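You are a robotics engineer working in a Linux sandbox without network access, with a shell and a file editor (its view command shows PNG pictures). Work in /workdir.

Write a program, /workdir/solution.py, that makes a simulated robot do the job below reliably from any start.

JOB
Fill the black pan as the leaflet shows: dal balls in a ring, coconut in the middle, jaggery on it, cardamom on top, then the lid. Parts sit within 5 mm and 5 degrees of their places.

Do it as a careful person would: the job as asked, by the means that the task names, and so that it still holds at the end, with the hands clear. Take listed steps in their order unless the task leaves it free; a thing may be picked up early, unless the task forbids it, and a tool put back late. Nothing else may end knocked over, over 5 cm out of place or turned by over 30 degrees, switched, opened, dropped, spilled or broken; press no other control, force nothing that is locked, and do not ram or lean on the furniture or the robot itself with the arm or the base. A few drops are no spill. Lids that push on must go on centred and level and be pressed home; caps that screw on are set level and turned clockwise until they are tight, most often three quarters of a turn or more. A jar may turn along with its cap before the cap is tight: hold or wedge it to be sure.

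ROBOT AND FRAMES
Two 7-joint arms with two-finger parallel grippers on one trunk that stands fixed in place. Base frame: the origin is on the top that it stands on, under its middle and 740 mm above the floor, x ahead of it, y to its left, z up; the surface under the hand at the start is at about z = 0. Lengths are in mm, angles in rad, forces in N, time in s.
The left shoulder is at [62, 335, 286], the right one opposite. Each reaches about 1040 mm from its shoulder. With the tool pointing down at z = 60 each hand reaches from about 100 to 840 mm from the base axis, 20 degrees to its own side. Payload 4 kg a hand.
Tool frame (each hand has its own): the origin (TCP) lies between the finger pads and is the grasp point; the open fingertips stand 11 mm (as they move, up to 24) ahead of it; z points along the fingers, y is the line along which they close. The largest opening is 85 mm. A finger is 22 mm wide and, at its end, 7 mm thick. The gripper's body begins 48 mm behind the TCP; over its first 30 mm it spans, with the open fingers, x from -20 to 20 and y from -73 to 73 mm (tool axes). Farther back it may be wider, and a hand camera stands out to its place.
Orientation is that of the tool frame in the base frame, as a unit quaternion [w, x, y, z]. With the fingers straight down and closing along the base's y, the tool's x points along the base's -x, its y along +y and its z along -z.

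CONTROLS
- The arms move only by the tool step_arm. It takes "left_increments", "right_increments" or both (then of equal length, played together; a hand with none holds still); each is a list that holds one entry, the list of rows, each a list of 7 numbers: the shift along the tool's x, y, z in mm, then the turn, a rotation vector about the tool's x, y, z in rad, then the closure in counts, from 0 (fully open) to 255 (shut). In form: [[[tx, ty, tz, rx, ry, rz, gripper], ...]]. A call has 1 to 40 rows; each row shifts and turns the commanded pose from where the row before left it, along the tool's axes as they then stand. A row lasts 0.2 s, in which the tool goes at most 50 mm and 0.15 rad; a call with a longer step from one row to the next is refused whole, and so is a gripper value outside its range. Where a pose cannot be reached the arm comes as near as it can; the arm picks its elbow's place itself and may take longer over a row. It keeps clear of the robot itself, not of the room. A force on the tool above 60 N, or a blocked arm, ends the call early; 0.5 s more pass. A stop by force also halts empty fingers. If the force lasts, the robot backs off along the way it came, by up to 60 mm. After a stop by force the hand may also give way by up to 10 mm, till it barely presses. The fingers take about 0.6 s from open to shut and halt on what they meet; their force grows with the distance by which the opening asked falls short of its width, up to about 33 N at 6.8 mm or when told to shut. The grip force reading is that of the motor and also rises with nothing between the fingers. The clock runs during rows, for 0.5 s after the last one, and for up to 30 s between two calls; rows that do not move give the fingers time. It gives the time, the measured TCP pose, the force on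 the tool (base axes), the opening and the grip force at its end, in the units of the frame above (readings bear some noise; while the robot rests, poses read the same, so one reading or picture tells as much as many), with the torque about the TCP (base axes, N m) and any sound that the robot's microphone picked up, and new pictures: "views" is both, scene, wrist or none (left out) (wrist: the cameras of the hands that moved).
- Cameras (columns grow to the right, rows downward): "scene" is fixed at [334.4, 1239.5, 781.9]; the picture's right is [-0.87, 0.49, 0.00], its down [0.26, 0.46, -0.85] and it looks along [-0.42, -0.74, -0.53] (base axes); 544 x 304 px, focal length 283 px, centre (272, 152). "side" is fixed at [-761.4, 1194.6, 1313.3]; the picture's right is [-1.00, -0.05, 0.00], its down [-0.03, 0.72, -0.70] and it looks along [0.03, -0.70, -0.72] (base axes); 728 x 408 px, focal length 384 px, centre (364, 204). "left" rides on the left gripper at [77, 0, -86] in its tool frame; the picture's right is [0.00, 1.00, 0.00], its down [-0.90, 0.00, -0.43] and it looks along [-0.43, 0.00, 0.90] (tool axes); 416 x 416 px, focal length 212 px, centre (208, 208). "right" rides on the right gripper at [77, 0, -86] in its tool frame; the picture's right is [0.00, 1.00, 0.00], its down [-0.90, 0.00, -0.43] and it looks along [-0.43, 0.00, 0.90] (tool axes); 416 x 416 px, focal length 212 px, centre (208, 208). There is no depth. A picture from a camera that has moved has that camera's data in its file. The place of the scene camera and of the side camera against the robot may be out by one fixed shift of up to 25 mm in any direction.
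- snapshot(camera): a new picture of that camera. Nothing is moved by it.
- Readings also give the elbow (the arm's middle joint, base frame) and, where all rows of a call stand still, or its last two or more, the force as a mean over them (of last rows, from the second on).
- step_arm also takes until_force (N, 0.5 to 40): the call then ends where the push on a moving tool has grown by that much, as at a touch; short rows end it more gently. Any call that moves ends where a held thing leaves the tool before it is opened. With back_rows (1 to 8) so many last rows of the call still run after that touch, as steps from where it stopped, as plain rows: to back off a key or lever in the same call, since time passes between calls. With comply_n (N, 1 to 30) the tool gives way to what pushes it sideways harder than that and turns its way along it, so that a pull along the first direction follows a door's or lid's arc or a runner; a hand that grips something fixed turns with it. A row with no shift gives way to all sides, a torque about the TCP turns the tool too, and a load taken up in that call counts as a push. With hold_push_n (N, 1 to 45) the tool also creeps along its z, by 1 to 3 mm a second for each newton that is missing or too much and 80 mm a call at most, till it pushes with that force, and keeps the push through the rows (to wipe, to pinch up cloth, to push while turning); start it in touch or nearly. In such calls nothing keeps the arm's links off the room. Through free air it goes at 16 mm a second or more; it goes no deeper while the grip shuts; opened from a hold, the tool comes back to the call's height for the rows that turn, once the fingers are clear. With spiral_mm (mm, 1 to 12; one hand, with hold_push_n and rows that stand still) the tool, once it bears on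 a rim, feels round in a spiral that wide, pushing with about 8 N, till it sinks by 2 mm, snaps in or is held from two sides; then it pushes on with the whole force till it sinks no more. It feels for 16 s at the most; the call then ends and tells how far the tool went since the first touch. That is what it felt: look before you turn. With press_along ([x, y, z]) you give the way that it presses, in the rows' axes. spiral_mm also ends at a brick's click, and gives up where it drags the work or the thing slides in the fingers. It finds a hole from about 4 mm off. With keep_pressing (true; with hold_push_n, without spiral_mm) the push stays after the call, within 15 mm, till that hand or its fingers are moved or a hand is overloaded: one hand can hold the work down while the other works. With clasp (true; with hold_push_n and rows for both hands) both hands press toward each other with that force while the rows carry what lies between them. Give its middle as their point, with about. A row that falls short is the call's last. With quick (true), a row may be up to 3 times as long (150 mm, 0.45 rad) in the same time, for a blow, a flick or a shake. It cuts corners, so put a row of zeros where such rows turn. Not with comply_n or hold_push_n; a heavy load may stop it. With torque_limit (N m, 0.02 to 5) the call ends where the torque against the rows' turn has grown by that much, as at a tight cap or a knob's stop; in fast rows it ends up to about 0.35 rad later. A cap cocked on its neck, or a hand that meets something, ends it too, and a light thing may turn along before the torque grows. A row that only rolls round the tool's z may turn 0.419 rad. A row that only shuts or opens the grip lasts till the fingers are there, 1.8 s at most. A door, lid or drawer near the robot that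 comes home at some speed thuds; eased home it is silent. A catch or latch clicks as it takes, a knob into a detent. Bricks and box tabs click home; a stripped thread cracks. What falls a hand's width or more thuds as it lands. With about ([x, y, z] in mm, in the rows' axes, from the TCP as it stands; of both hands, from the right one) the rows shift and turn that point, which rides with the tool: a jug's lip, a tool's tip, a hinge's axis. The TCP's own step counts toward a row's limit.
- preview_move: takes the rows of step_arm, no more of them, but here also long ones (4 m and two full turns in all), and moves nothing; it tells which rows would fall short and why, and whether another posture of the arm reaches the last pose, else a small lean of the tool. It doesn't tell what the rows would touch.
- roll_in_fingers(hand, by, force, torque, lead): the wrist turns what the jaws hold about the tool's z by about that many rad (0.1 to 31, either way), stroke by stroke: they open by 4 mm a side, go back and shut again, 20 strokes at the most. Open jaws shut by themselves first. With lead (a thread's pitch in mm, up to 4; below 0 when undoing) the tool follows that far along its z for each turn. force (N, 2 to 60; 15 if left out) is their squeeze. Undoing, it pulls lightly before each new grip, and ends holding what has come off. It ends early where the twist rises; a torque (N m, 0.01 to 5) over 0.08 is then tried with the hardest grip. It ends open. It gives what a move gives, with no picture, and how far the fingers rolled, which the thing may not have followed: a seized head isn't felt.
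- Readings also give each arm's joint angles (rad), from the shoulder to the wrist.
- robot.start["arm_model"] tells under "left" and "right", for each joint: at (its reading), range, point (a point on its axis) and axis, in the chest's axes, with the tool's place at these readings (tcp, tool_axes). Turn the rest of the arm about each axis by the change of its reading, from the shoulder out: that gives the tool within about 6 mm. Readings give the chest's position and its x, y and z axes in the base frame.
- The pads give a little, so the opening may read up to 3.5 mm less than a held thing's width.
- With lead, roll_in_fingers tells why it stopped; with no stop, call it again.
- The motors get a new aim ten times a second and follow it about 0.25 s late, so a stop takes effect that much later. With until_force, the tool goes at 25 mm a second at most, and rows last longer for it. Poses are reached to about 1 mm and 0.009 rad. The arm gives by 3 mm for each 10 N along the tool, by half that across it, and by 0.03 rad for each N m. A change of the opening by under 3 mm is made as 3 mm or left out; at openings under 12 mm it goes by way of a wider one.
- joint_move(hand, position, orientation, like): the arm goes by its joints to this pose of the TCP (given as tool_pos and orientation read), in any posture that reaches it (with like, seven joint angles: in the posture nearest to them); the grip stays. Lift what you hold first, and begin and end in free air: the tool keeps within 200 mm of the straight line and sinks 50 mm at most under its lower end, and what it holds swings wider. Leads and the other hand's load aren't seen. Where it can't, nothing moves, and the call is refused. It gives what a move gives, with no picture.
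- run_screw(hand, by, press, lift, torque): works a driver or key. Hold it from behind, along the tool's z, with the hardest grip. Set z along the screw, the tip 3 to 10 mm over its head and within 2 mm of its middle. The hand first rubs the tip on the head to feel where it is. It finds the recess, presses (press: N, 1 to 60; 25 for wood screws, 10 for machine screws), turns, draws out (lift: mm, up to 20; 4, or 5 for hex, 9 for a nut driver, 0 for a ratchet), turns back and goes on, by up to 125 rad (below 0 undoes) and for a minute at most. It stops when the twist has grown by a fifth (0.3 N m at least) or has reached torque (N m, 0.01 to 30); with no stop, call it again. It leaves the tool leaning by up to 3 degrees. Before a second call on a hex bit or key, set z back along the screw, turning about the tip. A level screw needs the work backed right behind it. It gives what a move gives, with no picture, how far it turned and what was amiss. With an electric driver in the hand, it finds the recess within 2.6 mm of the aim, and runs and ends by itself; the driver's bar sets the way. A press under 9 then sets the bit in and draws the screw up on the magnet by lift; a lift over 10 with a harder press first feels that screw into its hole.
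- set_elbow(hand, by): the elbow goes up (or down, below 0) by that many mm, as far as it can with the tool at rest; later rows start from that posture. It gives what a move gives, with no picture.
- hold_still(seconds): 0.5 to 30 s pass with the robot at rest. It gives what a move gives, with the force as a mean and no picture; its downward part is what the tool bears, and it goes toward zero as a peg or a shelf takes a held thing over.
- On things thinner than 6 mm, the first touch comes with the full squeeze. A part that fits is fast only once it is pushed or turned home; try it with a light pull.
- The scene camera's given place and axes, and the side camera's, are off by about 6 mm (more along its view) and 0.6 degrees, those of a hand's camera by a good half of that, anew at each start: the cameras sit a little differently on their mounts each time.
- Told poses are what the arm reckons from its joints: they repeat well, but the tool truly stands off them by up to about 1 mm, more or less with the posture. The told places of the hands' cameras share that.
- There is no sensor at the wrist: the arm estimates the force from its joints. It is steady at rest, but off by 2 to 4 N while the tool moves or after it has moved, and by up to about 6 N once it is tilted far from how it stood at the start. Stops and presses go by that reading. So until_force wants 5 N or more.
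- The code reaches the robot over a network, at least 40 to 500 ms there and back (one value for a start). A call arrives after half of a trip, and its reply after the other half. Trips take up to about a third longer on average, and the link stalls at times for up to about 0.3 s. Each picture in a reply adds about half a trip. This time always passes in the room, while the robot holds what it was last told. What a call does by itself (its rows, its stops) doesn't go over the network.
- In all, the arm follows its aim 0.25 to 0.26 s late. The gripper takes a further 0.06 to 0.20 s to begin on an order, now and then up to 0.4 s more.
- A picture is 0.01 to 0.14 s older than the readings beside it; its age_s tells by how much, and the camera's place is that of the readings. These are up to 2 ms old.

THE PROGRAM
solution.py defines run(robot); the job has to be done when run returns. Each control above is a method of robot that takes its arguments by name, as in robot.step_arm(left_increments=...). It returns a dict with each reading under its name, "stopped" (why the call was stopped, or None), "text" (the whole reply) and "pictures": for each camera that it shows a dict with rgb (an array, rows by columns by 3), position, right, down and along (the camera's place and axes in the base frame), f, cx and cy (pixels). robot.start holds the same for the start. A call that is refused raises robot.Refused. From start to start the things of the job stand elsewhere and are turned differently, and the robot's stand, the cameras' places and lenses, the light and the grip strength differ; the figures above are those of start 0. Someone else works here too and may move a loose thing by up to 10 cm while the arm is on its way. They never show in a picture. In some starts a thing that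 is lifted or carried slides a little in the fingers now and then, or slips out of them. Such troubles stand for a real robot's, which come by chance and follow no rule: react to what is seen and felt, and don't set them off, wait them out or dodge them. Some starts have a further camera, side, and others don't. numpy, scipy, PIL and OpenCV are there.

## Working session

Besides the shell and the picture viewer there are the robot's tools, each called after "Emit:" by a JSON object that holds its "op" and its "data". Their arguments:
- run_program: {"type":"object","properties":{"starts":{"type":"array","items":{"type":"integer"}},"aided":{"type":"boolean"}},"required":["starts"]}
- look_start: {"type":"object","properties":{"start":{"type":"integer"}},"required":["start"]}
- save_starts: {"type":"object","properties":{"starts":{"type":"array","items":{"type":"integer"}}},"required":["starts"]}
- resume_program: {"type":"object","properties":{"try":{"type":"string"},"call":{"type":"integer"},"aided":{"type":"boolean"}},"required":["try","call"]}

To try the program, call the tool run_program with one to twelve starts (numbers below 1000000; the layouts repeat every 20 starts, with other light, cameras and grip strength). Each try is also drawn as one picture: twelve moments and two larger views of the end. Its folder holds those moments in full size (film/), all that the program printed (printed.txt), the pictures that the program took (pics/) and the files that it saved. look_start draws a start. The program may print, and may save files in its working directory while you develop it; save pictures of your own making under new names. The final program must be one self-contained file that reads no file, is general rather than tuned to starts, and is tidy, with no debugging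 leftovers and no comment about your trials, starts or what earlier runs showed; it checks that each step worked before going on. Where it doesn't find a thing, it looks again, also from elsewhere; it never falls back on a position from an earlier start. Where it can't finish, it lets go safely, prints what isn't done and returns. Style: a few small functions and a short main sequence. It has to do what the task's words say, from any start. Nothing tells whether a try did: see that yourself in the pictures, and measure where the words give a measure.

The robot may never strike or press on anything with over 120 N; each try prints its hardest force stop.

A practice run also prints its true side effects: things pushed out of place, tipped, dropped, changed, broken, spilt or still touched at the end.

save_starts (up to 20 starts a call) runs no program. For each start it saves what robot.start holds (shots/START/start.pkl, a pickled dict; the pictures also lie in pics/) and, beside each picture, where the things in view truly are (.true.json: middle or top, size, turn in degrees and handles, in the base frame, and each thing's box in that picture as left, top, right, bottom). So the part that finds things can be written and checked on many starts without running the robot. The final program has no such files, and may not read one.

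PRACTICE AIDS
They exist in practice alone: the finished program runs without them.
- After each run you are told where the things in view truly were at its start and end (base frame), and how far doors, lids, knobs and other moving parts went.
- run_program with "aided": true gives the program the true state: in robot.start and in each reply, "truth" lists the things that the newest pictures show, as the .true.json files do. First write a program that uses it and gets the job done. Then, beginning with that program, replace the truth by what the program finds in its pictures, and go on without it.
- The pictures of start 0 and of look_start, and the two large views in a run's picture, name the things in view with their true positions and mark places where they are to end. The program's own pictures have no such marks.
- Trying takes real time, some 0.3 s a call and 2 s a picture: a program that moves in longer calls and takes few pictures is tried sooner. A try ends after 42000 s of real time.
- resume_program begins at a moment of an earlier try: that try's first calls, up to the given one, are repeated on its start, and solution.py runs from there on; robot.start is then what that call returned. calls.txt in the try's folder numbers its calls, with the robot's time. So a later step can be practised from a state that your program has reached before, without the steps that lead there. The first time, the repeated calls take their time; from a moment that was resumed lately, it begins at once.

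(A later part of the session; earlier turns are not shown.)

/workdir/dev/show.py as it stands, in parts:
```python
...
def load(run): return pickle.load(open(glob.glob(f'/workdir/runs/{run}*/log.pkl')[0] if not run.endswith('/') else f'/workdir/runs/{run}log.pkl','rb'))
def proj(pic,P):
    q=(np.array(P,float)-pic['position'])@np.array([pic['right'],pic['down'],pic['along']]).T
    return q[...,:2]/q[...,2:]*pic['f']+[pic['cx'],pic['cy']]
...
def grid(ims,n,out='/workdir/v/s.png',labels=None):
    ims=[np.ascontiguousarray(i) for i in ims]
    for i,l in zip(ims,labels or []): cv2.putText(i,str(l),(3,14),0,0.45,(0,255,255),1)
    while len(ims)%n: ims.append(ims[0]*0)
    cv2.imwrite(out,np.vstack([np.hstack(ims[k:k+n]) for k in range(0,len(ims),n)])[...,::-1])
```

```bash
cd /workdir; ls; ls dev runs; cat dev/lib2.py; cat dev/collect.py
```

```text
dev
pics
runs
shots
solution.py
start0
v
dev:
a.py
b.py
c.py
card.py
collect.py
gr.py
leaf.py
leaf2.py
lib.py
lib2.py
sheet.py
show.py

runs:
002_start0
003_start5
005_start0
006_start5
007_start2
008_start2
009_start2
010_start2
011_start14
012_start13
013_start1
013_start10
013_start16
013_start18
013_start20
013_start25
013_start27
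013_start36
013_start4
013_start6
013_start8
013_start9
014_start36
015_start18
015_start25
015_start36
016_start1
016_start18
016_start27
016_start36
017_start18
018_start18
018_start27
019_start18
019_start38
020_start1
020_start18
020_start27
import numpy as np, cv2, pickle
from scipy.spatial.transform import Rotation as Rot
DOWN=np.diag([-1.,1,-1]); rad=np.radians
def rot(*v): return Rot.from_rotvec(v).as_matrix()
def frame(yaw,tilt=(0,0)): return rot(0,0,yaw)@rot(*tilt,0)@DOWN
def wrap(a,mid=0,span=2*np.pi): return (a-mid+span/2)%span-span/2+mid
def tip(w): return 11+(np.sqrt(57.15**2-(37.7-(85-w)/2)**2)-43)*13/14.1
def P3(p,z): return np.array([p[0],p[1],z],float)
LOG=[]
class Hand:
    def __init__(s,robot,name):
        s.robot=robot; s.name=name; s.side=1 if name=='left' else -1; s.sh=np.array([60,330*s.side,286.]); s.open=85.3; s.yaw=0; s.read(robot.start)
    def read(s,r):
        s.r=r; s.p=np.array(r[s.name+'_tool_pos'],float); s.R=Rot.from_quat(np.roll(r[s.name+'_orientation'],-1)).as_matrix()
        M=s.R@DOWN; s.yaw=wrap(np.arctan2(M[1,0]-M[0,1],M[0,0]+M[1,1]),s.yaw); s.tilt=Rot.from_matrix(rot(0,0,-s.yaw)@M).as_rotvec()[:2]
        s.w=r[s.name+'_grip_width']; s.gf=r[s.name+'_gripper_force']; s.F=np.array(r[s.name+'_contact_force'])
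    def az(s,p): return np.arctan2(p[1]-s.sh[1],p[0]-s.sh[0])
    def lean(s,p,R):
        ax=np.cross([0,0,1],p-s.sh); ax/=np.linalg.norm(ax)
        for a in np.arange(0,.6,.005):
            Q=rot(*ax*a)@R
            if np.linalg.norm(p-309.5*Q[:,2]-s.sh)>=254: break
        return Q
    def run(s,rows,**k):
        g=float(np.clip((85.3-s.open)*255/85.3,0,255))
        for i in range(0,len(rows),40):
            r=s.robot.step_arm(**{s.name+'_increments':[[[*map(float,x),round(g)] for x in rows[i:i+40]]]},**k); s.read(r)
            if r['stopped']: print('STOP',r['stopped'][:110]); break
            if 'out of reach' in r['text']: print('REACH',[l[50:] for l in r['text'].split('\n') if 'out of reach' in l],s.p,r[s.name+'_joint angles']); break
        return r
    def go(s,p,yaw=None,tilt=(0,0),step=40,**k):
        yaw=s.yaw if yaw is None else yaw; a=np.r_[s.p,s.yaw,s.tilt]; b=np.r_[p,yaw,tilt]
        n=int(max(np.linalg.norm((b-a)[:3])/step,np.linalg.norm((b-a)[3:])/.12))+1
        q,R=s.p,s.R; rows=[]
        for c in np.linspace(a,b,n+1)[1:]:
            Q=s.lean(c[:3],frame(c[3],c[4:])); rows.append(np.r_[R.T@(c[:3]-q),Rot.from_matrix(R.T@Q).as_rotvec()]); q,R=c[:3],Q
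        s.yaw=yaw; r=s.run(rows,**k); s.err=s.p-p; return r
    def grip(s,w): s.open=w; return s.run([np.zeros(6)])
    def jmove(s,p,yaw):
        w=np.array(p)+[0,0,309.5]-s.sh; d=np.linalg.norm(w); az=s.az(p); sg=-s.side
        j2=np.pi/2-np.arcsin(w[2]/d)-np.arccos((421**2+d*d-314**2)/(842*d)); j4=np.arccos((d*d-421**2-314**2)/(2*421*314))
        like=[float(v) for v in (sg*az,j2,0,j4,0,np.pi-j2-j4,np.pi+sg*(yaw-az))]
        s.yaw=yaw; s.read(s.robot.joint_move(hand=s.name,position=list(map(float,p)),orientation=np.roll(Rot.from_matrix(frame(yaw)).as_quat(),1).tolist(),like=like))
    def look(s,tag):
        r=s.robot.snapshot(camera=s.name)
        LOG.append(dict(tag=tag,hand=s.name,pic=r['pictures'][s.name],truth=r['truth'],p=s.p,R=s.R,w=s.w,yaw=s.yaw,j=s.r[s.name+'_joint angles']))
        for t in r['truth']:
            if t['name']!='dal ball': TR[t['name']]=t
        return r['truth']
    def camat(s,xy,z,yaw,back=0):
        s.go(P3(xy,z)+frame(yaw)@[back-77,0,0],yaw)
TR={}
def pod():
    t=TR['large cardamom']; return t['centre'],t['yaw'],t['tilt']
import numpy as np, cv2, pickle
from scipy.spatial.transform import Rotation as Rot
DOWN=np.diag([-1.,1,-1]); rad=np.radians
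def rot(*v): return Rot.from_rotvec(v).as_matrix()
def frame(yaw,tilt=(0,0)): return rot(0,0,yaw)@rot(*tilt,0)@DOWN
def wrap(a,mid=0,span=2*np.pi): return (a-mid+span/2)%span-span/2+mid
def tip(w): return 11+(np.sqrt(57.15**2-(37.7-(85-w)/2)**2)-43)*13/14.1
def P3(p,z): return np.array([p[0],p[1],z],float)
LOG=[]
class Hand:
    def __init__(s,robot,name):
        s.robot=robot; s.name=name; s.side=1 if name=='left' else -1; s.sh=np.array([60,330*s.side,286.]); s.open=85.3; s.yaw=0; s.read(robot.start)
    def read(s,r):
        s.r=r; s.p=np.array(r[s.name+'_tool_pos'],float); s.R=Rot.from_quat(np.roll(r[s.name+'_orientation'],-1)).as_matrix()
        M=s.R@DOWN; s.yaw=wrap(np.arctan2(M[1,0]-M[0,1],M[0,0]+M[1,1]),s.yaw); s.tilt=Rot.from_matrix(rot(0,0,-s.yaw)@M).as_rotvec()[:2]
        s.w=r[s.name+'_grip_width']; s.gf=r[s.name+'_gripper_force']; s.F=np.array(r[s.name+'_contact_force'])
    def az(s,p): return np.arctan2(p[1]-s.sh[1],p[0]-s.sh[0])
    def lean(s,p,R):
        ax=np.cross([0,0,1],p-s.sh); ax/=np.linalg.norm(ax)
        for a in np.arange(0,.6,.005):
            Q=rot(*ax*a)@R
            if np.linalg.norm(p-309.5*Q[:,2]-s.sh)>=254: break
        return Q
    def run(s,rows,**k):
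        g=float(np.clip((85.3-s.open)*255/85.3,0,255))
        for i in range(0,len(rows),40):
            r=s.robot.step_arm(**{s.name+'_increments':[[[*map(float,x),round(g)] for x in rows[i:i+40]]]},**k); s.read(r)
            if r['stopped']: print('STOP',r['stopped'][:110]); break
            if 'out of reach' in r['text']: print('REACH',[l[50:] for l in r['text'].split('\n') if 'out of reach' in l],s.p,r[s.name+'_joint angles']); break
        return r
    def go(s,p,yaw=None,tilt=(0,0),step=40,**k):
        yaw=s.yaw if yaw is None else yaw; a=np.r_[s.p,s.yaw,s.tilt]; b=np.r_[p,yaw,tilt]
        n=int(max(np.linalg.norm((b-a)[:3])/step,np.linalg.norm((b-a)[3:])/.12))+1
        q,R=s.p,s.R; rows=[]
        for c in np.linspace(a,b,n+1)[1:]:
            Q=s.lean(c[:3],frame(c[3],c[4:])); rows.append(np.r_[R.T@(c[:3]-q),Rot.from_matrix(R.T@Q).as_rotvec()]); q,R=c[:3],Q
        s.yaw=yaw; r=s.run(rows,**k); s.err=s.p-p; return r
    def grip(s,w): s.open=w; return s.run([np.zeros(6)])
    def jmove(s,p,yaw):
        w=np.array(p)+[0,0,309.5]-s.sh; d=np.linalg.norm(w); az=s.az(p); sg=-s.side
        j2=np.pi/2-np.arcsin(w[2]/d)-np.arccos((421**2+d*d-314**2)/(842*d)); j4=np.arccos((d*d-421**2-314**2)/(2*421*314))
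        like=[float(v) for v in (sg*az,j2,0,j4,0,np.pi-j2-j4,np.pi+sg*(yaw-az))]
        s.yaw=yaw; s.read(s.robot.joint_move(hand=s.name,position=list(map(float,p)),orientation=np.roll(Rot.from_matrix(frame(yaw)).as_quat(),1).tolist(),like=like))
    def look(s,tag):
        r=s.robot.snapshot(camera=s.name)
        LOG.append(dict(tag=tag,hand=s.name,pic=r['pictures'][s.name],truth=r['truth'],p=s.p,R=s.R,w=s.w,yaw=s.yaw,j=s.r[s.name+'_joint angles']))
        for t in r['truth']:
            if t['name']!='dal ball': TR[t['name']]=t
        return r['truth']
    def camat(s,xy,z,yaw,back=0):
        s.go(P3(xy,z)+frame(yaw)@[back-77,0,0],yaw)
TR={}
def pod():
    t=TR['large cardamom']; return t['centre'],t['yaw'],t['tilt']
def run(robot):
    try: main(robot)
    finally: pickle.dump(LOG,open('log.pkl','wb'))
def pan():
    t=TR['black puran pan']; a=rad(t['yaw']+135)
    return np.array(t['centre'][:2])-49.5*np.array([np.cos(a),np.sin(a)]),a
def main(robot):
    L,A=Hand(robot,'left'),Hand(robot,'right')
    for H in (L,A): H.go(P3(H.p,340),0)
    L.go([430,450,340],0); L.jmove([430,450,340],rad(90))
    A.go([450,-260,340],0); A.jmove([450,-260,340],rad(-30))
    A.go([430,-240,280],rad(-15)); T=A.look('survey'); balls=[t['centre'] for t in T if t['name']=='dal ball']
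    A.go([440,40,280],rad(-15)); A.look('survey')
    def cal(H):
        c,a=pan(); az=H.az(c)
        for d,z,back in ((30,200,50),(90,110,40),(180,200,50),(270,110,40)):
            H.camat(c,z,az+H.side*rad(d),back); H.look('cal')
        H.camat(c,200,az+H.side*rad(90),50)
    cal(A)
    def overview(H=A):
        c,a=pan(); H.camat(c,190,H.az(c)+H.side*rad(60),50); return H.look('pan')
    def carry(name,c,w,wg,zt,dst,zdst,yawp):
        yaw=A.az(c)-rad(25); A.open=w+16
        A.go(P3(c,100),yaw); T=A.look('hover '+name)
        c=min([t['centre'] for t in T if t['name']==name] or [c],key=lambda q:np.hypot(q[0]-c[0],q[1]-c[1]))
        q=P3(c,zt); R=A.lean(q+[0,0,20],frame(yaw)); p=q-R[:,2]*tip(w); tilt=Rot.from_matrix(rot(0,0,-yaw)@R@DOWN).as_rotvec()[:2]
        A.go(p+[0,0,42],yaw,tilt); A.look('low '+name)
        A.go(p,yaw,tilt,step=5,until_force=6); e1=A.err
        A.grip(wg); f=[A.gf,A.w]; A.run([np.zeros(6)]); f+=[A.gf,A.w]
        A.go(p+[0,0,60],yaw,tilt,step=25)
        p=P3(dst,zdst+zt-4.2)-frame(yawp,tilt)[:,2]*tip(w)
        A.go(P3(p,A.p[2]),yawp,tilt); A.look('held '+name)
        A.go(p,yawp,tilt,step=4,until_force=6); e2=A.err; f2=A.gf
        A.grip(w+10); A.go(P3(p,110),yawp,tilt,step=20)
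        T=overview(); t=min([t for t in T if t['name']==name] or T,key=lambda t:np.hypot(*(t['centre'][:2]-dst)))
        print(name,f,f2,e1.round(1),e2.round(1),(t['centre'][:2]-dst).round(1),t['centre'][2],t['tilt'],A.r['right_joint angles'])
    for k,b in enumerate(sorted(balls,key=lambda b:-b[1])):
        c,a=pan(); ang=a-rad(15)+rad(60*k)
        carry('dal ball',b,44,41.8,8,c+69*np.array([np.cos(ang),np.sin(ang)]),5.2,wrap(ang,A.az(c)-rad(115),np.pi))
    c,a=pan(); yp=A.az(c)-rad(40)
    carry('coconut cake',TR['coconut cake']['centre'],52,47.5,7,c,5.2,yp)
    carry('jaggery block',TR['jaggery block']['centre'],40,38.3,7,c,25.2,yp)
    tr=TR['ingredient tray']; tc=np.array(tr['centre'][:2]); ty=rad(tr['yaw']+90)
    A.camat(tc+[40,0],230,A.az(tc)-rad(30),60); A.look('tray')
    A.camat(tc+[0,-40],200,ty-rad(90),50); A.look('tray')
    if 'large cardamom' in TR:
        c=np.array(pod()[0]); A.camat(c,120,ty-rad(90),20); A.look('pod')
        A.go(P3(c+[0,0,0],110),ty-rad(90)); A.look('pod'); print(pod())
        A.go(P3(c+[0,25,0],70),ty-rad(90)); A.look('pod'); print(pod()); A.go(P3(A.p,200))
    A.go([450,-450,300],rad(-90))
    c,a=pan(); L.camat(c,200,L.az(c)+rad(90),50); cal(L)
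    c=TR['glass lid']['centre']; yaw=L.az(c)+rad(30)
    L.camat(c,200,yaw,50); L.look('lid'); c=TR['glass lid']['centre']
    L.go(P3(c,110),yaw); L.look('lid low'); L.go(P3(c,68),yaw,step=5,until_force=6); L.grip(0); L.go(P3(c,150),yaw,step=20)
    c,a=pan(); L.go(P3(c,150),yaw); L.look('lid held'); print(TR['glass lid'],c)
    L.go(P3(c,128),yaw,step=10); L.look('lid held'); F=L.F; L.go(P3(c,95),yaw,step=2,until_force=8); print(L.p,F,L.F)
    L.grip(60); L.go(P3(c,170),yaw,step=20); overview(L); print(TR['glass lid'],c)
```

```bash
cd /workdir; cat dev/show.py dev/sheet.py; cat start0/pics/000_right.json; ls runs/013_start10; cat shots/0/pics/*scene*.true.json | head -80
```

```text
import pickle,glob,cv2,numpy as np,sys
def load(run): return pickle.load(open(glob.glob(f'/workdir/runs/{run}*/log.pkl')[0] if not run.endswith('/') else f'/workdir/runs/{run}log.pkl','rb'))
def proj(pic,P):
    q=(np.array(P,float)-pic['position'])@np.array([pic['right'],pic['down'],pic['along']]).T
    return q[...,:2]/q[...,2:]*pic['f']+[pic['cx'],pic['cy']]
def crop(pic,P,r=50,out=300,gam=1):
    u=proj(pic,P); M=np.array([[out/2/r,0,out/2-u[0]*out/2/r],[0,out/2/r,out/2-u[1]*out/2/r]])
    im=cv2.warpAffine(pic['rgb'],M,(out,out),flags=cv2.INTER_CUBIC)
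    return (255*(im/255)**gam).astype(np.uint8)
def grid(ims,n,out='/workdir/v/s.png',labels=None):
    ims=[np.ascontiguousarray(i) for i in ims]
    for i,l in zip(ims,labels or []): cv2.putText(i,str(l),(3,14),0,0.45,(0,255,255),1)
    while len(ims)%n: ims.append(ims[0]*0)
    cv2.imwrite(out,np.vstack([np.hstack(ims[k:k+n]) for k in range(0,len(ims),n)])[...,::-1])
import sys,glob,cv2,numpy as np,os
def sheet(fs,out='v/s.png',n=4,sc=1.0,gam=1.0):
    ims=[]
    for f in fs:
        im=cv2.imread(f); im=cv2.resize(im,(int(416*sc),int(416*sc)),interpolation=cv2.INTER_AREA if sc<1 else cv2.INTER_CUBIC)
        im=(255*(im/255)**gam).astype(np.uint8)
        cv2.putText(im,os.path.basename(f)[:-4],(5,int(410*sc)),0,0.5,(0,255,255),1); ims.append(im)
    while len(ims)%n: ims.append(ims[0]*0)
    cv2.imwrite(out,np.vstack([np.hstack(ims[k:k+n]) for k in range(0,len(ims),n)]))
if __name__=='__main__':
    d=glob.glob(f'runs/{sys.argv[1]}_*')[0]
    fs=[f for f in sorted(glob.glob(d+'/pics/*.png')) if ('left' in f or 'right' in f) and '000_' not in f]
    a,b=int(sys.argv[2]),int(sys.argv[3]); print(len(fs))
    sheet(fs[a:b],n=int(sys.argv[4]) if len(sys.argv)>4 else 4,sc=float(sys.argv[5]) if len(sys.argv)>5 else 1)
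{"position": [368.9, -309.9, 336.1], "right": [-0.0002, 1.0, 0.0001], "down": [0.9026, 0.0001, 0.4306], "along": [0.4306, 0.0001, -0.9026], "f": 212.0, "cx": 208.0, "cy": 208.0, "age_s": 0.039}calls.txt
film
film.png
log.pkl
pics
printed.txt
solution.py
{"time_s": 0.0, "things": [{"name": "black puran pan", "centre": [403.0, 67.0, 25.0], "size": [310.0, 310.0, 49.0], "yaw": -90.0, "tilt": 0, "foot_top_z": [0.0, 49.0], "box": [88, 155, 163, 210]}, {"name": "dal ball", "centre": [274.0, -159.0, 21.0], "size": [45.0, 45.0, 33.0], "yaw": 88.0, "tilt": 0, "foot_top_z": [4.0, 37.0], "box": [147, 146, 156, 154]}, {"name": "dal ball", "centre": [272.0, -234.0, 21.0], "size": [45.0, 45.0, 33.0], "yaw": 138.0, "tilt": 0, "foot_top_z": [4.0, 37.0], "box": [145, 140, 154, 147]}, {"name": "dal ball", "centre": [349.0, -161.0, 21.0], "size": [45.0, 45.0, 33.0], "yaw": -172.0, "tilt": 0, "foot_top_z": [4.0, 37.0], "box": [131, 149, 140, 156]}, {"name": "dal ball", "centre": [347.0, -236.0, 21.0], "size": [45.0, 45.0, 33.0], "yaw": -122.0, "tilt": 0, "foot_top_z": [4.0, 37.0], "box": [129, 143, 139, 150]}, {"name": "dal ball", "centre": [424.0, -164.0, 21.0], "size": [45.0, 45.0, 33.0], "yaw": -72.0, "tilt": 0, "foot_top_z": [4.0, 37.0], "box": [114, 153, 125, 161]}, {"name": "dal ball", "centre": [422.0, -239.0, 21.0], "size": [45.0, 45.0, 33.0], "yaw": -22.0, "tilt": 0, "foot_top_z": [4.0, 37.0], "box": [114, 146, 124, 153]}, {"name": "coconut cake", "centre": [408.0, -339.0, 14.0], "size": [54.0, 54.0, 20.0], "yaw": 88.0, "tilt": 0, "foot_top_z": [4.0, 24.0], "box": [115, 138, 126, 146]}, {"name": "jaggery block", "centre": [322.0, -313.0, 15.0], "size": [42.0, 42.0, 22.0], "yaw": 88.0, "tilt": 0, "foot_top_z": [4.0, 26.0], "box": [134, 137, 142, 144]}, {"name": "large cardamom", "centre":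 [269.0, -332.0, 8.0], "size": [9.0, 21.0, 8.0], "yaw": 67.0, "tilt": 0, "foot_top_z": [4.0, 13.0]}, {"name": "glass lid", "centre": [357.0, 322.0, 34.0], "size": [242.0, 242.0, 67.0], "yaw": -90.0, "tilt": 0, "foot_top_z": [0.0, 67.0], "box": [115, 194, 183, 240]}, {"name": "ingredient tray", "centre": [346.0, -261.0, 9.0], "size": [300.0, 240.0, 17.0], "yaw": -92.0, "tilt": 0, "foot_top_z": [0.0, 17.0], "box": [109, 131, 162, 165]}, {"name": "puran leaflet", "centre": [644.0, -96.0, 133.0], "size": [420.0, 193.0, 265.0], "yaw": -90.0, "tilt": 0, "foot_top_z": [0.0, 265.0], "box": [17, 111, 93, 216]}, {"name": "orange t-shirt", "centre": [378.0, -568.0, 36.0], "corners": [[260.0, -615.0, 12.0], [343.0, -667.0, 6.0], [477.0, -497.0, 8.0], [428.0, -467.0, 8.0]], "top_z": 115.0, "own_corners": [[373.0, -489.0, 5.0], [381.0, -561.0, 5.0], [279.0, -617.0, 5.0], [454.0, -513.0, 5.0]], "lies_open": 0.21, "neck": [355.0, -652.0, 9.0], "box": [108, 110, 142, 124]}, {"name": "washing basket", "centre": [368.0, -565.0, 40.0], "size": [300.0, 230.0, 80.0], "yaw": -180.0, "tilt": 0, "foot_top_z": [0.0, 80.0], "box": [93, 104, 153, 139]}]}
```

```bash
cd /workdir; cat > dev/t1.py <<'E'
import sys; sys.path.insert(0,'dev')
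from show import *
L=load('013_start10/')
print([(i,l['tag']) for i,l in enumerate(L)])
idx=[0,1,2,3,6,7,8,9,10,29,30,31,32,33,34,35]
grid([L[i]['pic']['rgb'] for i in idx],4,labels=[f"{i} {L[i]['tag']}" for i in idx])
E
python3 dev/t1.py
```

```text
[(0, 'survey'), (1, 'survey'), (2, 'cal'), (3, 'cal'), (4, 'cal'), (5, 'cal'), (6, 'hover dal ball'), (7, 'low dal ball'), (8, 'held dal ball'), (9, 'pan'), (10, 'hover dal ball'), (11, 'low dal ball'), (12, 'held dal ball'), (13, 'pan'), (14, 'hover dal ball'), (15, 'low dal ball'), (16, 'held dal ball'), (17, 'pan'), (18, 'hover dal ball'), (19, 'low dal ball'), (20, 'held dal ball'), (21, 'pan'), (22, 'hover dal ball'), (23, 'low dal ball'), (24, 'held dal ball'), (25, 'pan'), (26, 'hover dal ball'), (27, 'low dal ball'), (28, 'held dal ball'), (29, 'pan'), (30, 'hover coconut cake'), (31, 'low coconut cake'), (32, 'held coconut cake'), (33, 'pan'), (34, 'hover jaggery block'), (35, 'low jaggery block'), (36, 'held jaggery block'), (37, 'pan'), (38, 'tray'), (39, 'tray'), (40, 'pod'), (41, 'pod'), (42, 'pod'), (43, 'cal'), (44, 'cal'), (45, 'cal'), (46, 'cal'), (47, 'lid'), (48, 'lid low'), (49, 'lid held'), (50, 'lid held'), (51, 'pan')]
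```

View /workdir/v/s.png

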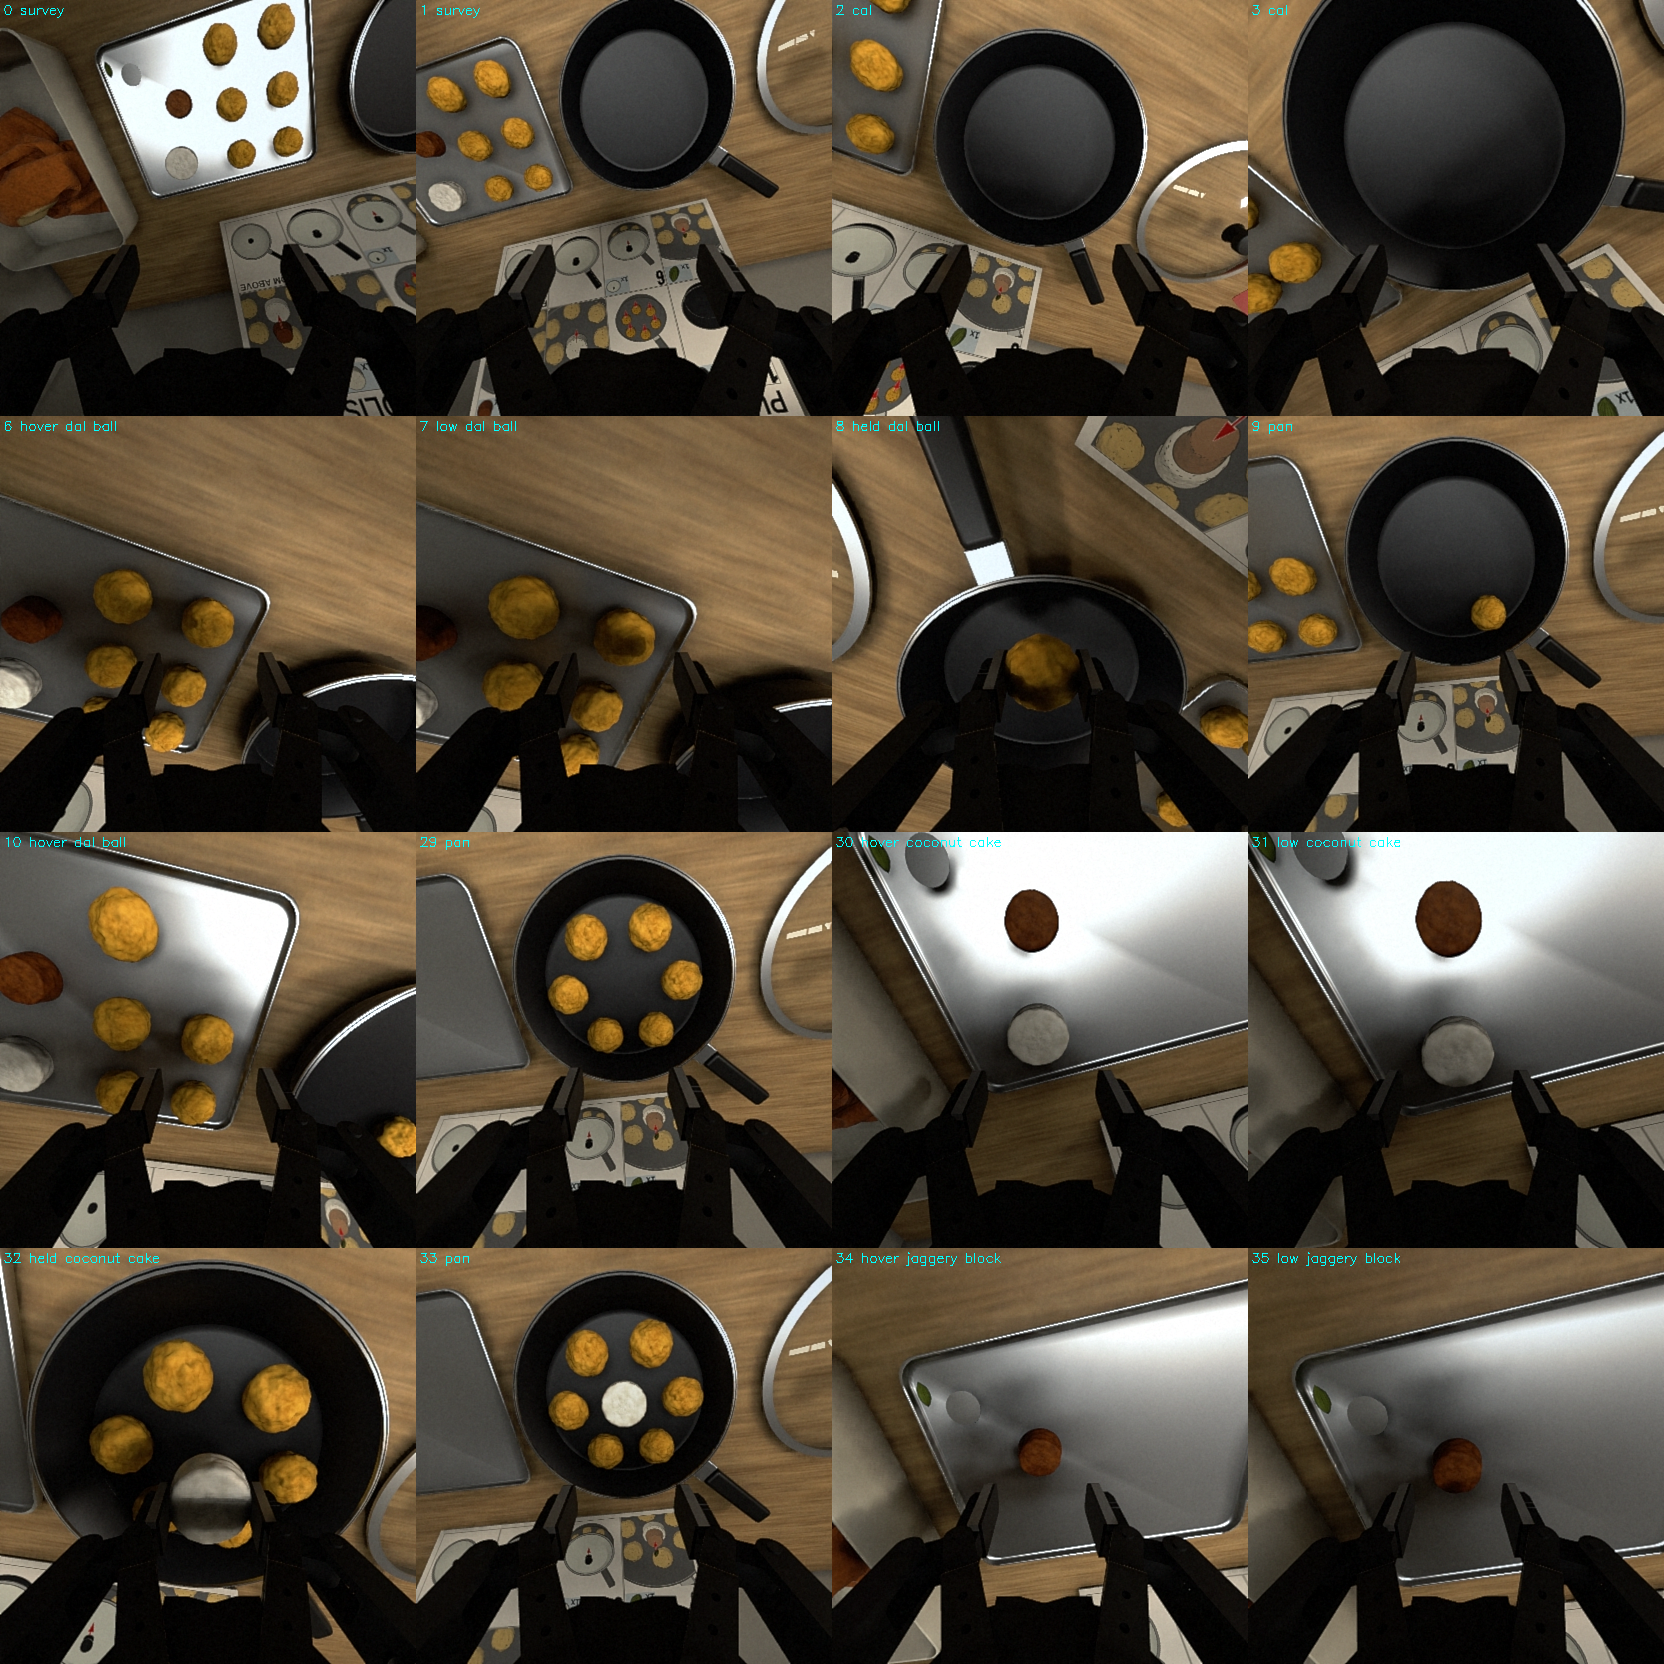

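```bash
cd /workdir; cat > dev/t1.py <<'E'
import sys; sys.path.insert(0,'dev')
from show import *
L=load('013_start10/')
idx=[36,37,38,39,40,41,43,47,48,49,50,51]
grid([L[i]['pic']['rgb'] for i in idx],4,labels=[f"{i} {L[i]['tag']}" for i in idx])
print(L[37]['truth'][0], L[37]['pic'].keys())
E
python3 dev/t1.py
```

```text
{'name': 'black puran pan', 'centre': [411.0, 124.0, 25.0], 'size': [310.0, 310.0, 49.0], 'yaw': -90.0, 'tilt': 0, 'foot_top_z': [0.0, 49.0]} dict_keys(['position', 'right', 'down', 'along', 'f', 'cx', 'cy', 'age_s', 'rgb'])
```

View /workdir/v/s.png

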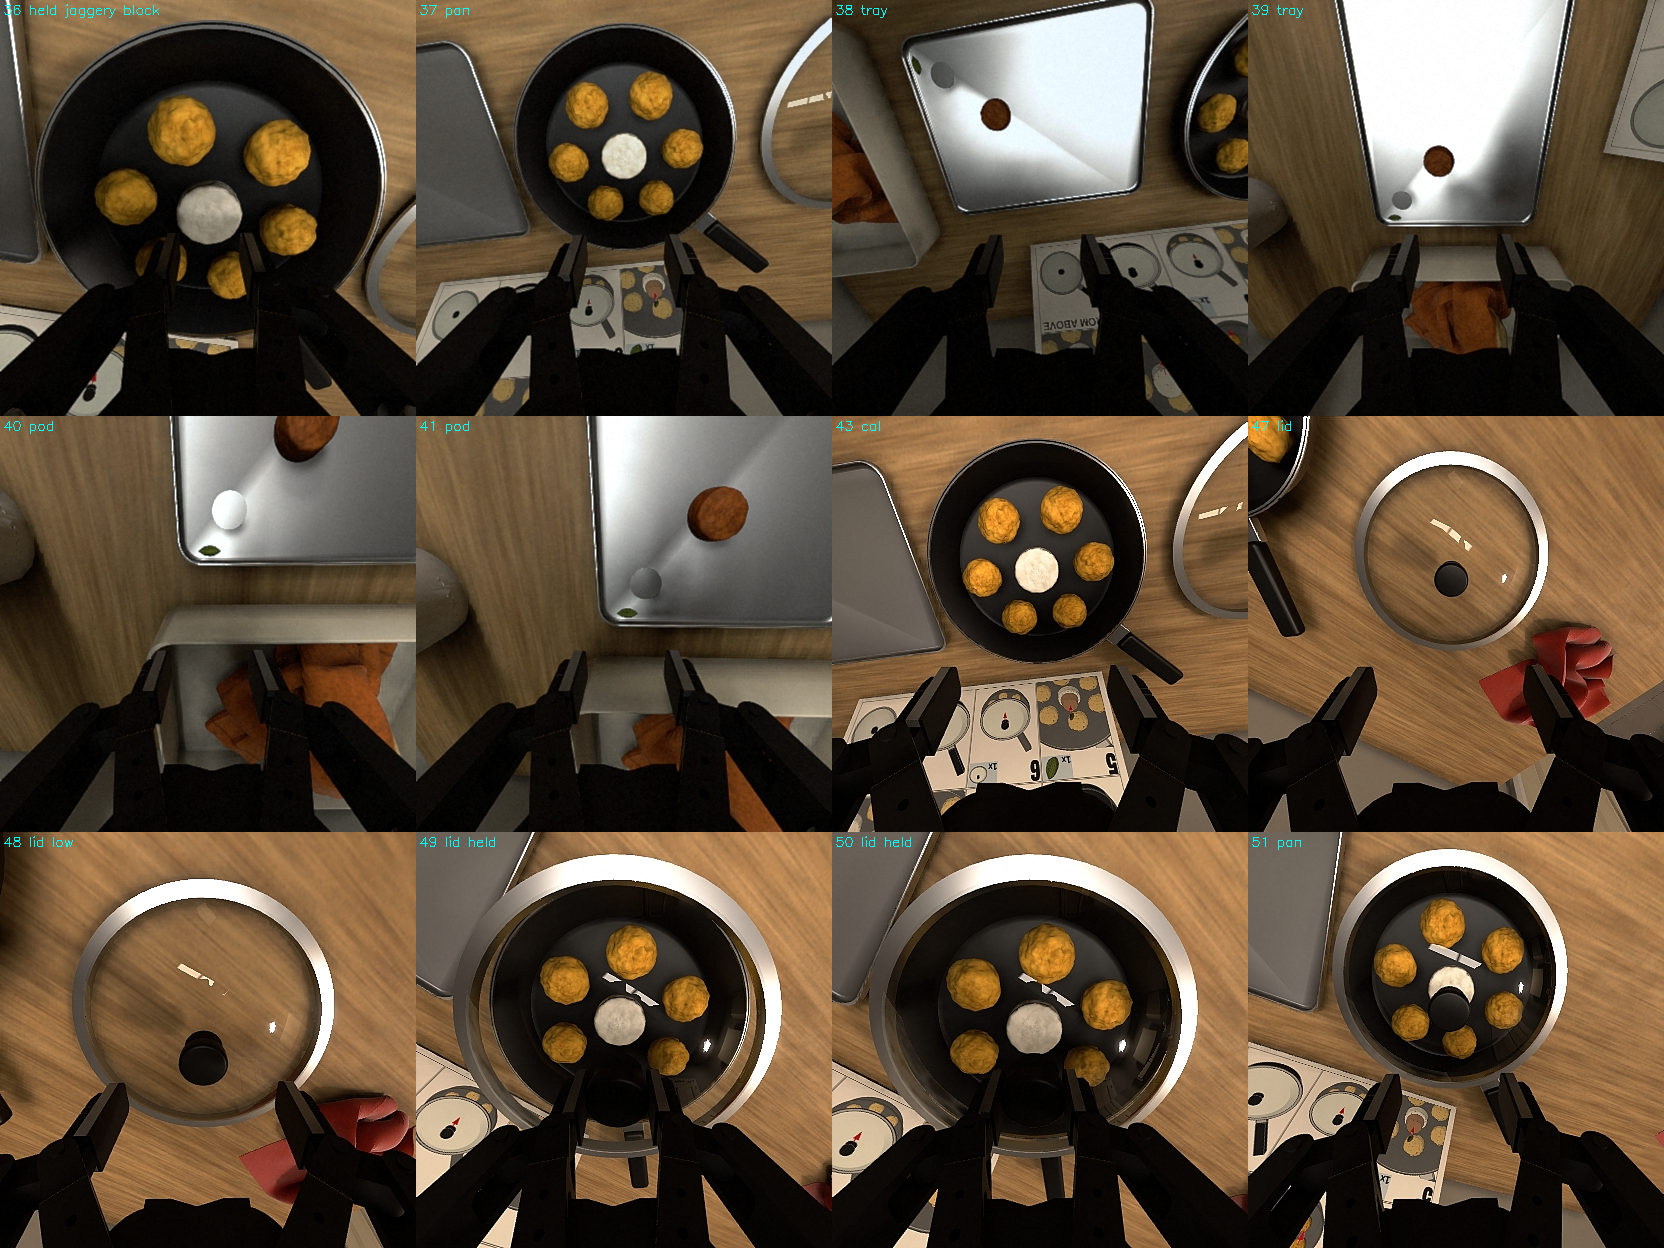

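```bash
cd /workdir; cat > dev/data.py <<'E'
import pickle,glob,numpy as np
RUNS=sorted(glob.glob('/workdir/runs/012_start13/log.pkl')+glob.glob('/workdir/runs/013_start*/log.pkl'))
def logs():
    for f in RUNS: yield f.split('/')[-2][4:],pickle.load(open(f,'rb'))
def things(l,name): return [t for t in l['truth'] if t['name']==name]
def pan_true(l):
    t=things(l,'black puran pan')
    if not t: return None
    t=t[0]; a=np.radians(t['yaw']+135)
    return np.array(t['centre'][:2])-49.5*np.array([np.cos(a),np.sin(a)]),a
E
cat > dev/t1.py <<'E'
import sys; sys.path.insert(0,'dev')
from show import *; from data import *
np.set_printoptions(precision=2,suppress=True,linewidth=200)
for name,L in logs():
    out={}
    for l in L:
        if l['hand']!='right' or l['tag'].startswith('held'): continue
        pic=l['pic']; im=cv2.GaussianBlur(pic['rgb'].astype(np.float32),(0,0),1.0)
        pts=[(t['name'][:4],[*t['centre'][:2],t['foot_top_z'][1]-3]) for t in l['truth'] if t['name'] in('dal ball','coconut cake','jaggery block','large cardamom')]
        for t in things(l,'ingredient tray'):
            pts+=[('tray',[t['centre'][0]+20,t['centre'][1]-110,4]),('wood',[t['centre'][0]-150,t['centre'][1],0]),('wood',[t['centre'][0]-150,t['centre'][1]-100,0])]
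        for n,P in pts:
            u=proj(pic,P)
            if 3<u[0]<413 and 3<u[1]<222:
                c=im[int(u[1]+.5),int(u[0]+.5)]+4
                out.setdefault(n,[]).append([np.log(c[0]/c[1]),np.log(c[1]/c[2]),c[1]])
    print(name)
    print('  '+' | '.join(f"{n} "+' '.join(f"{a:.2f}..{b:.2f}" if k<2 else f"{a:.0f}..{b:.0f}" for k,(a,b) in enumerate(np.percentile(v,[10,90],axis=0).T)) for n,v in sorted(out.items())))
E
python3 dev/t1.py
```

```text
start13
  coco 0.04..0.43 0.15..0.70 67..203 | dal  0.34..0.37 1.19..1.44 79..134 | jagg 0.60..0.76 0.83..1.09 28..54 | larg -0.13..-0.09 1.21..1.35 37..59 | tray 0.01..0.02 0.08..0.10 77..170 | wood 0.23..0.26 0.44..0.58 62..83
start1
  coco 0.03..0.26 0.14..0.49 56..138 | dal  0.32..0.39 1.13..1.71 51..106 | jagg 0.62..0.96 0.66..1.09 12..34 | larg -0.10..0.14 0.20..0.88 22..49 | tray -0.01..0.05 0.06..0.16 33..133 | wood 0.23..0.26 0.41..0.61 51..82
start10
  coco 0.02..0.05 0.11..0.12 98..210 | dal  0.34..0.40 1.14..1.48 78..135 | jagg 0.58..0.81 0.74..1.13 27..50 | larg -0.14..-0.07 0.40..0.79 50..78 | tray -0.01..0.02 0.01..0.06 64..173 | wood 0.21..0.23 0.35..0.51 58..111
start16
  coco 0.03..0.26 0.08..0.40 63..150 | dal  0.33..0.37 1.16..1.58 50..114 | jagg 0.57..0.87 0.54..0.99 18..45 | larg -0.06..0.32 0.56..0.85 26..32 | tray -0.01..0.04 -0.01..0.08 37..142 | wood 0.21..0.24 0.34..0.46 56..89
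start18
  coco 0.04..0.39 0.09..0.55 62..179 | dal  0.33..0.37 1.11..1.41 66..131 | jagg 0.57..0.83 0.71..0.98 20..46 | larg -0.13..-0.08 0.50..1.07 39..62 | tray -0.00..0.01 0.01..0.04 62..225 | wood 0.22..0.26 0.38..0.55 53..79
start20
  coco -0.03..-0.02 0.09..0.10 82..193 | dal  0.28..0.31 1.11..1.57 56..120 | jagg 0.07..0.82 0.14..1.08 17..61 | larg -0.21..-0.14 0.36..1.13 46..65 | tray -0.06..-0.05 0.02..0.05 59..171 | wood 0.17..0.18 0.38..0.53 50..74
start25
  coco 0.06..0.06 0.10..0.12 83..154 | dal  0.35..0.40 1.19..1.44 71..126 | jagg 0.64..0.88 0.83..1.10 20..42 | larg -0.13..-0.02 0.32..1.25 43..81 | tray 0.02..0.05 0.03..0.08 54..163 | wood 0.24..0.29 0.40..0.59 46..74
start27
  coco -0.02..0.34 0.02..0.48 63..169 | dal  0.29..0.32 0.98..1.44 60..129 | jagg 0.56..0.88 0.53..1.04 16..42 | larg -0.21..-0.17 0.61..1.09 44..61 | tray -0.05..-0.02 -0.06..-0.01 50..174 | wood 0.18..0.21 0.32..0.45 49..70
start36
  coco -0.02..-0.01 0.10..0.11 80..191 | dal  0.28..0.33 1.09..1.51 62..145 | jagg 0.51..0.86 0.70..1.07 16..52 | larg -0.23..-0.16 0.93..1.22 32..57 | tray -0.05..-0.02 0.02..0.07 44..185 | wood 0.16..0.19 0.35..0.44 71..123
start4
  coco -0.01..0.28 0.06..0.41 65..173 | dal  0.29..0.33 1.06..1.41 53..133 | jagg 0.54..0.82 0.38..0.94 8..40 | larg -0.12..0.20 0.59..0.94 24..36 | tray -0.05..0.00 -0.01..0.05 41..257 | wood 0.17..0.22 0.33..0.47 52..101
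start6
  coco 0.07..0.42 0.14..0.61 57..132 | dal  0.39..0.46 1.28..1.70 51..111 | jagg 0.73..1.02 0.89..1.12 14..31 | larg -0.11..0.01 0.23..1.49 32..58 | tray 0.04..0.07 0.07..0.15 43..138 | wood 0.29..0.37 0.58..0.72 32..48
start8
  coco -0.02..0.21 0.01..0.28 76..206 | dal  0.29..0.34 1.01..1.31 68..137 | jagg 0.49..0.88 0.45..1.08 17..51 | larg -0.22..-0.14 0.30..1.12 45..68 | tray -0.05..-0.02 -0.06..-0.02 50..204 | wood 0.17..0.21 0.27..0.40 61..103
start9
  coco 0.09..0.41 0.15..0.56 76..195 | dal  0.38..0.43 1.17..1.58 69..134 | jagg 0.65..0.87 0.80..1.03 23..53 | larg -0.08..0.00 0.55..1.17 42..75 | tray 0.05..0.07 0.07..0.09 62..191 | wood 0.28..0.32 0.46..0.61 47..78
```

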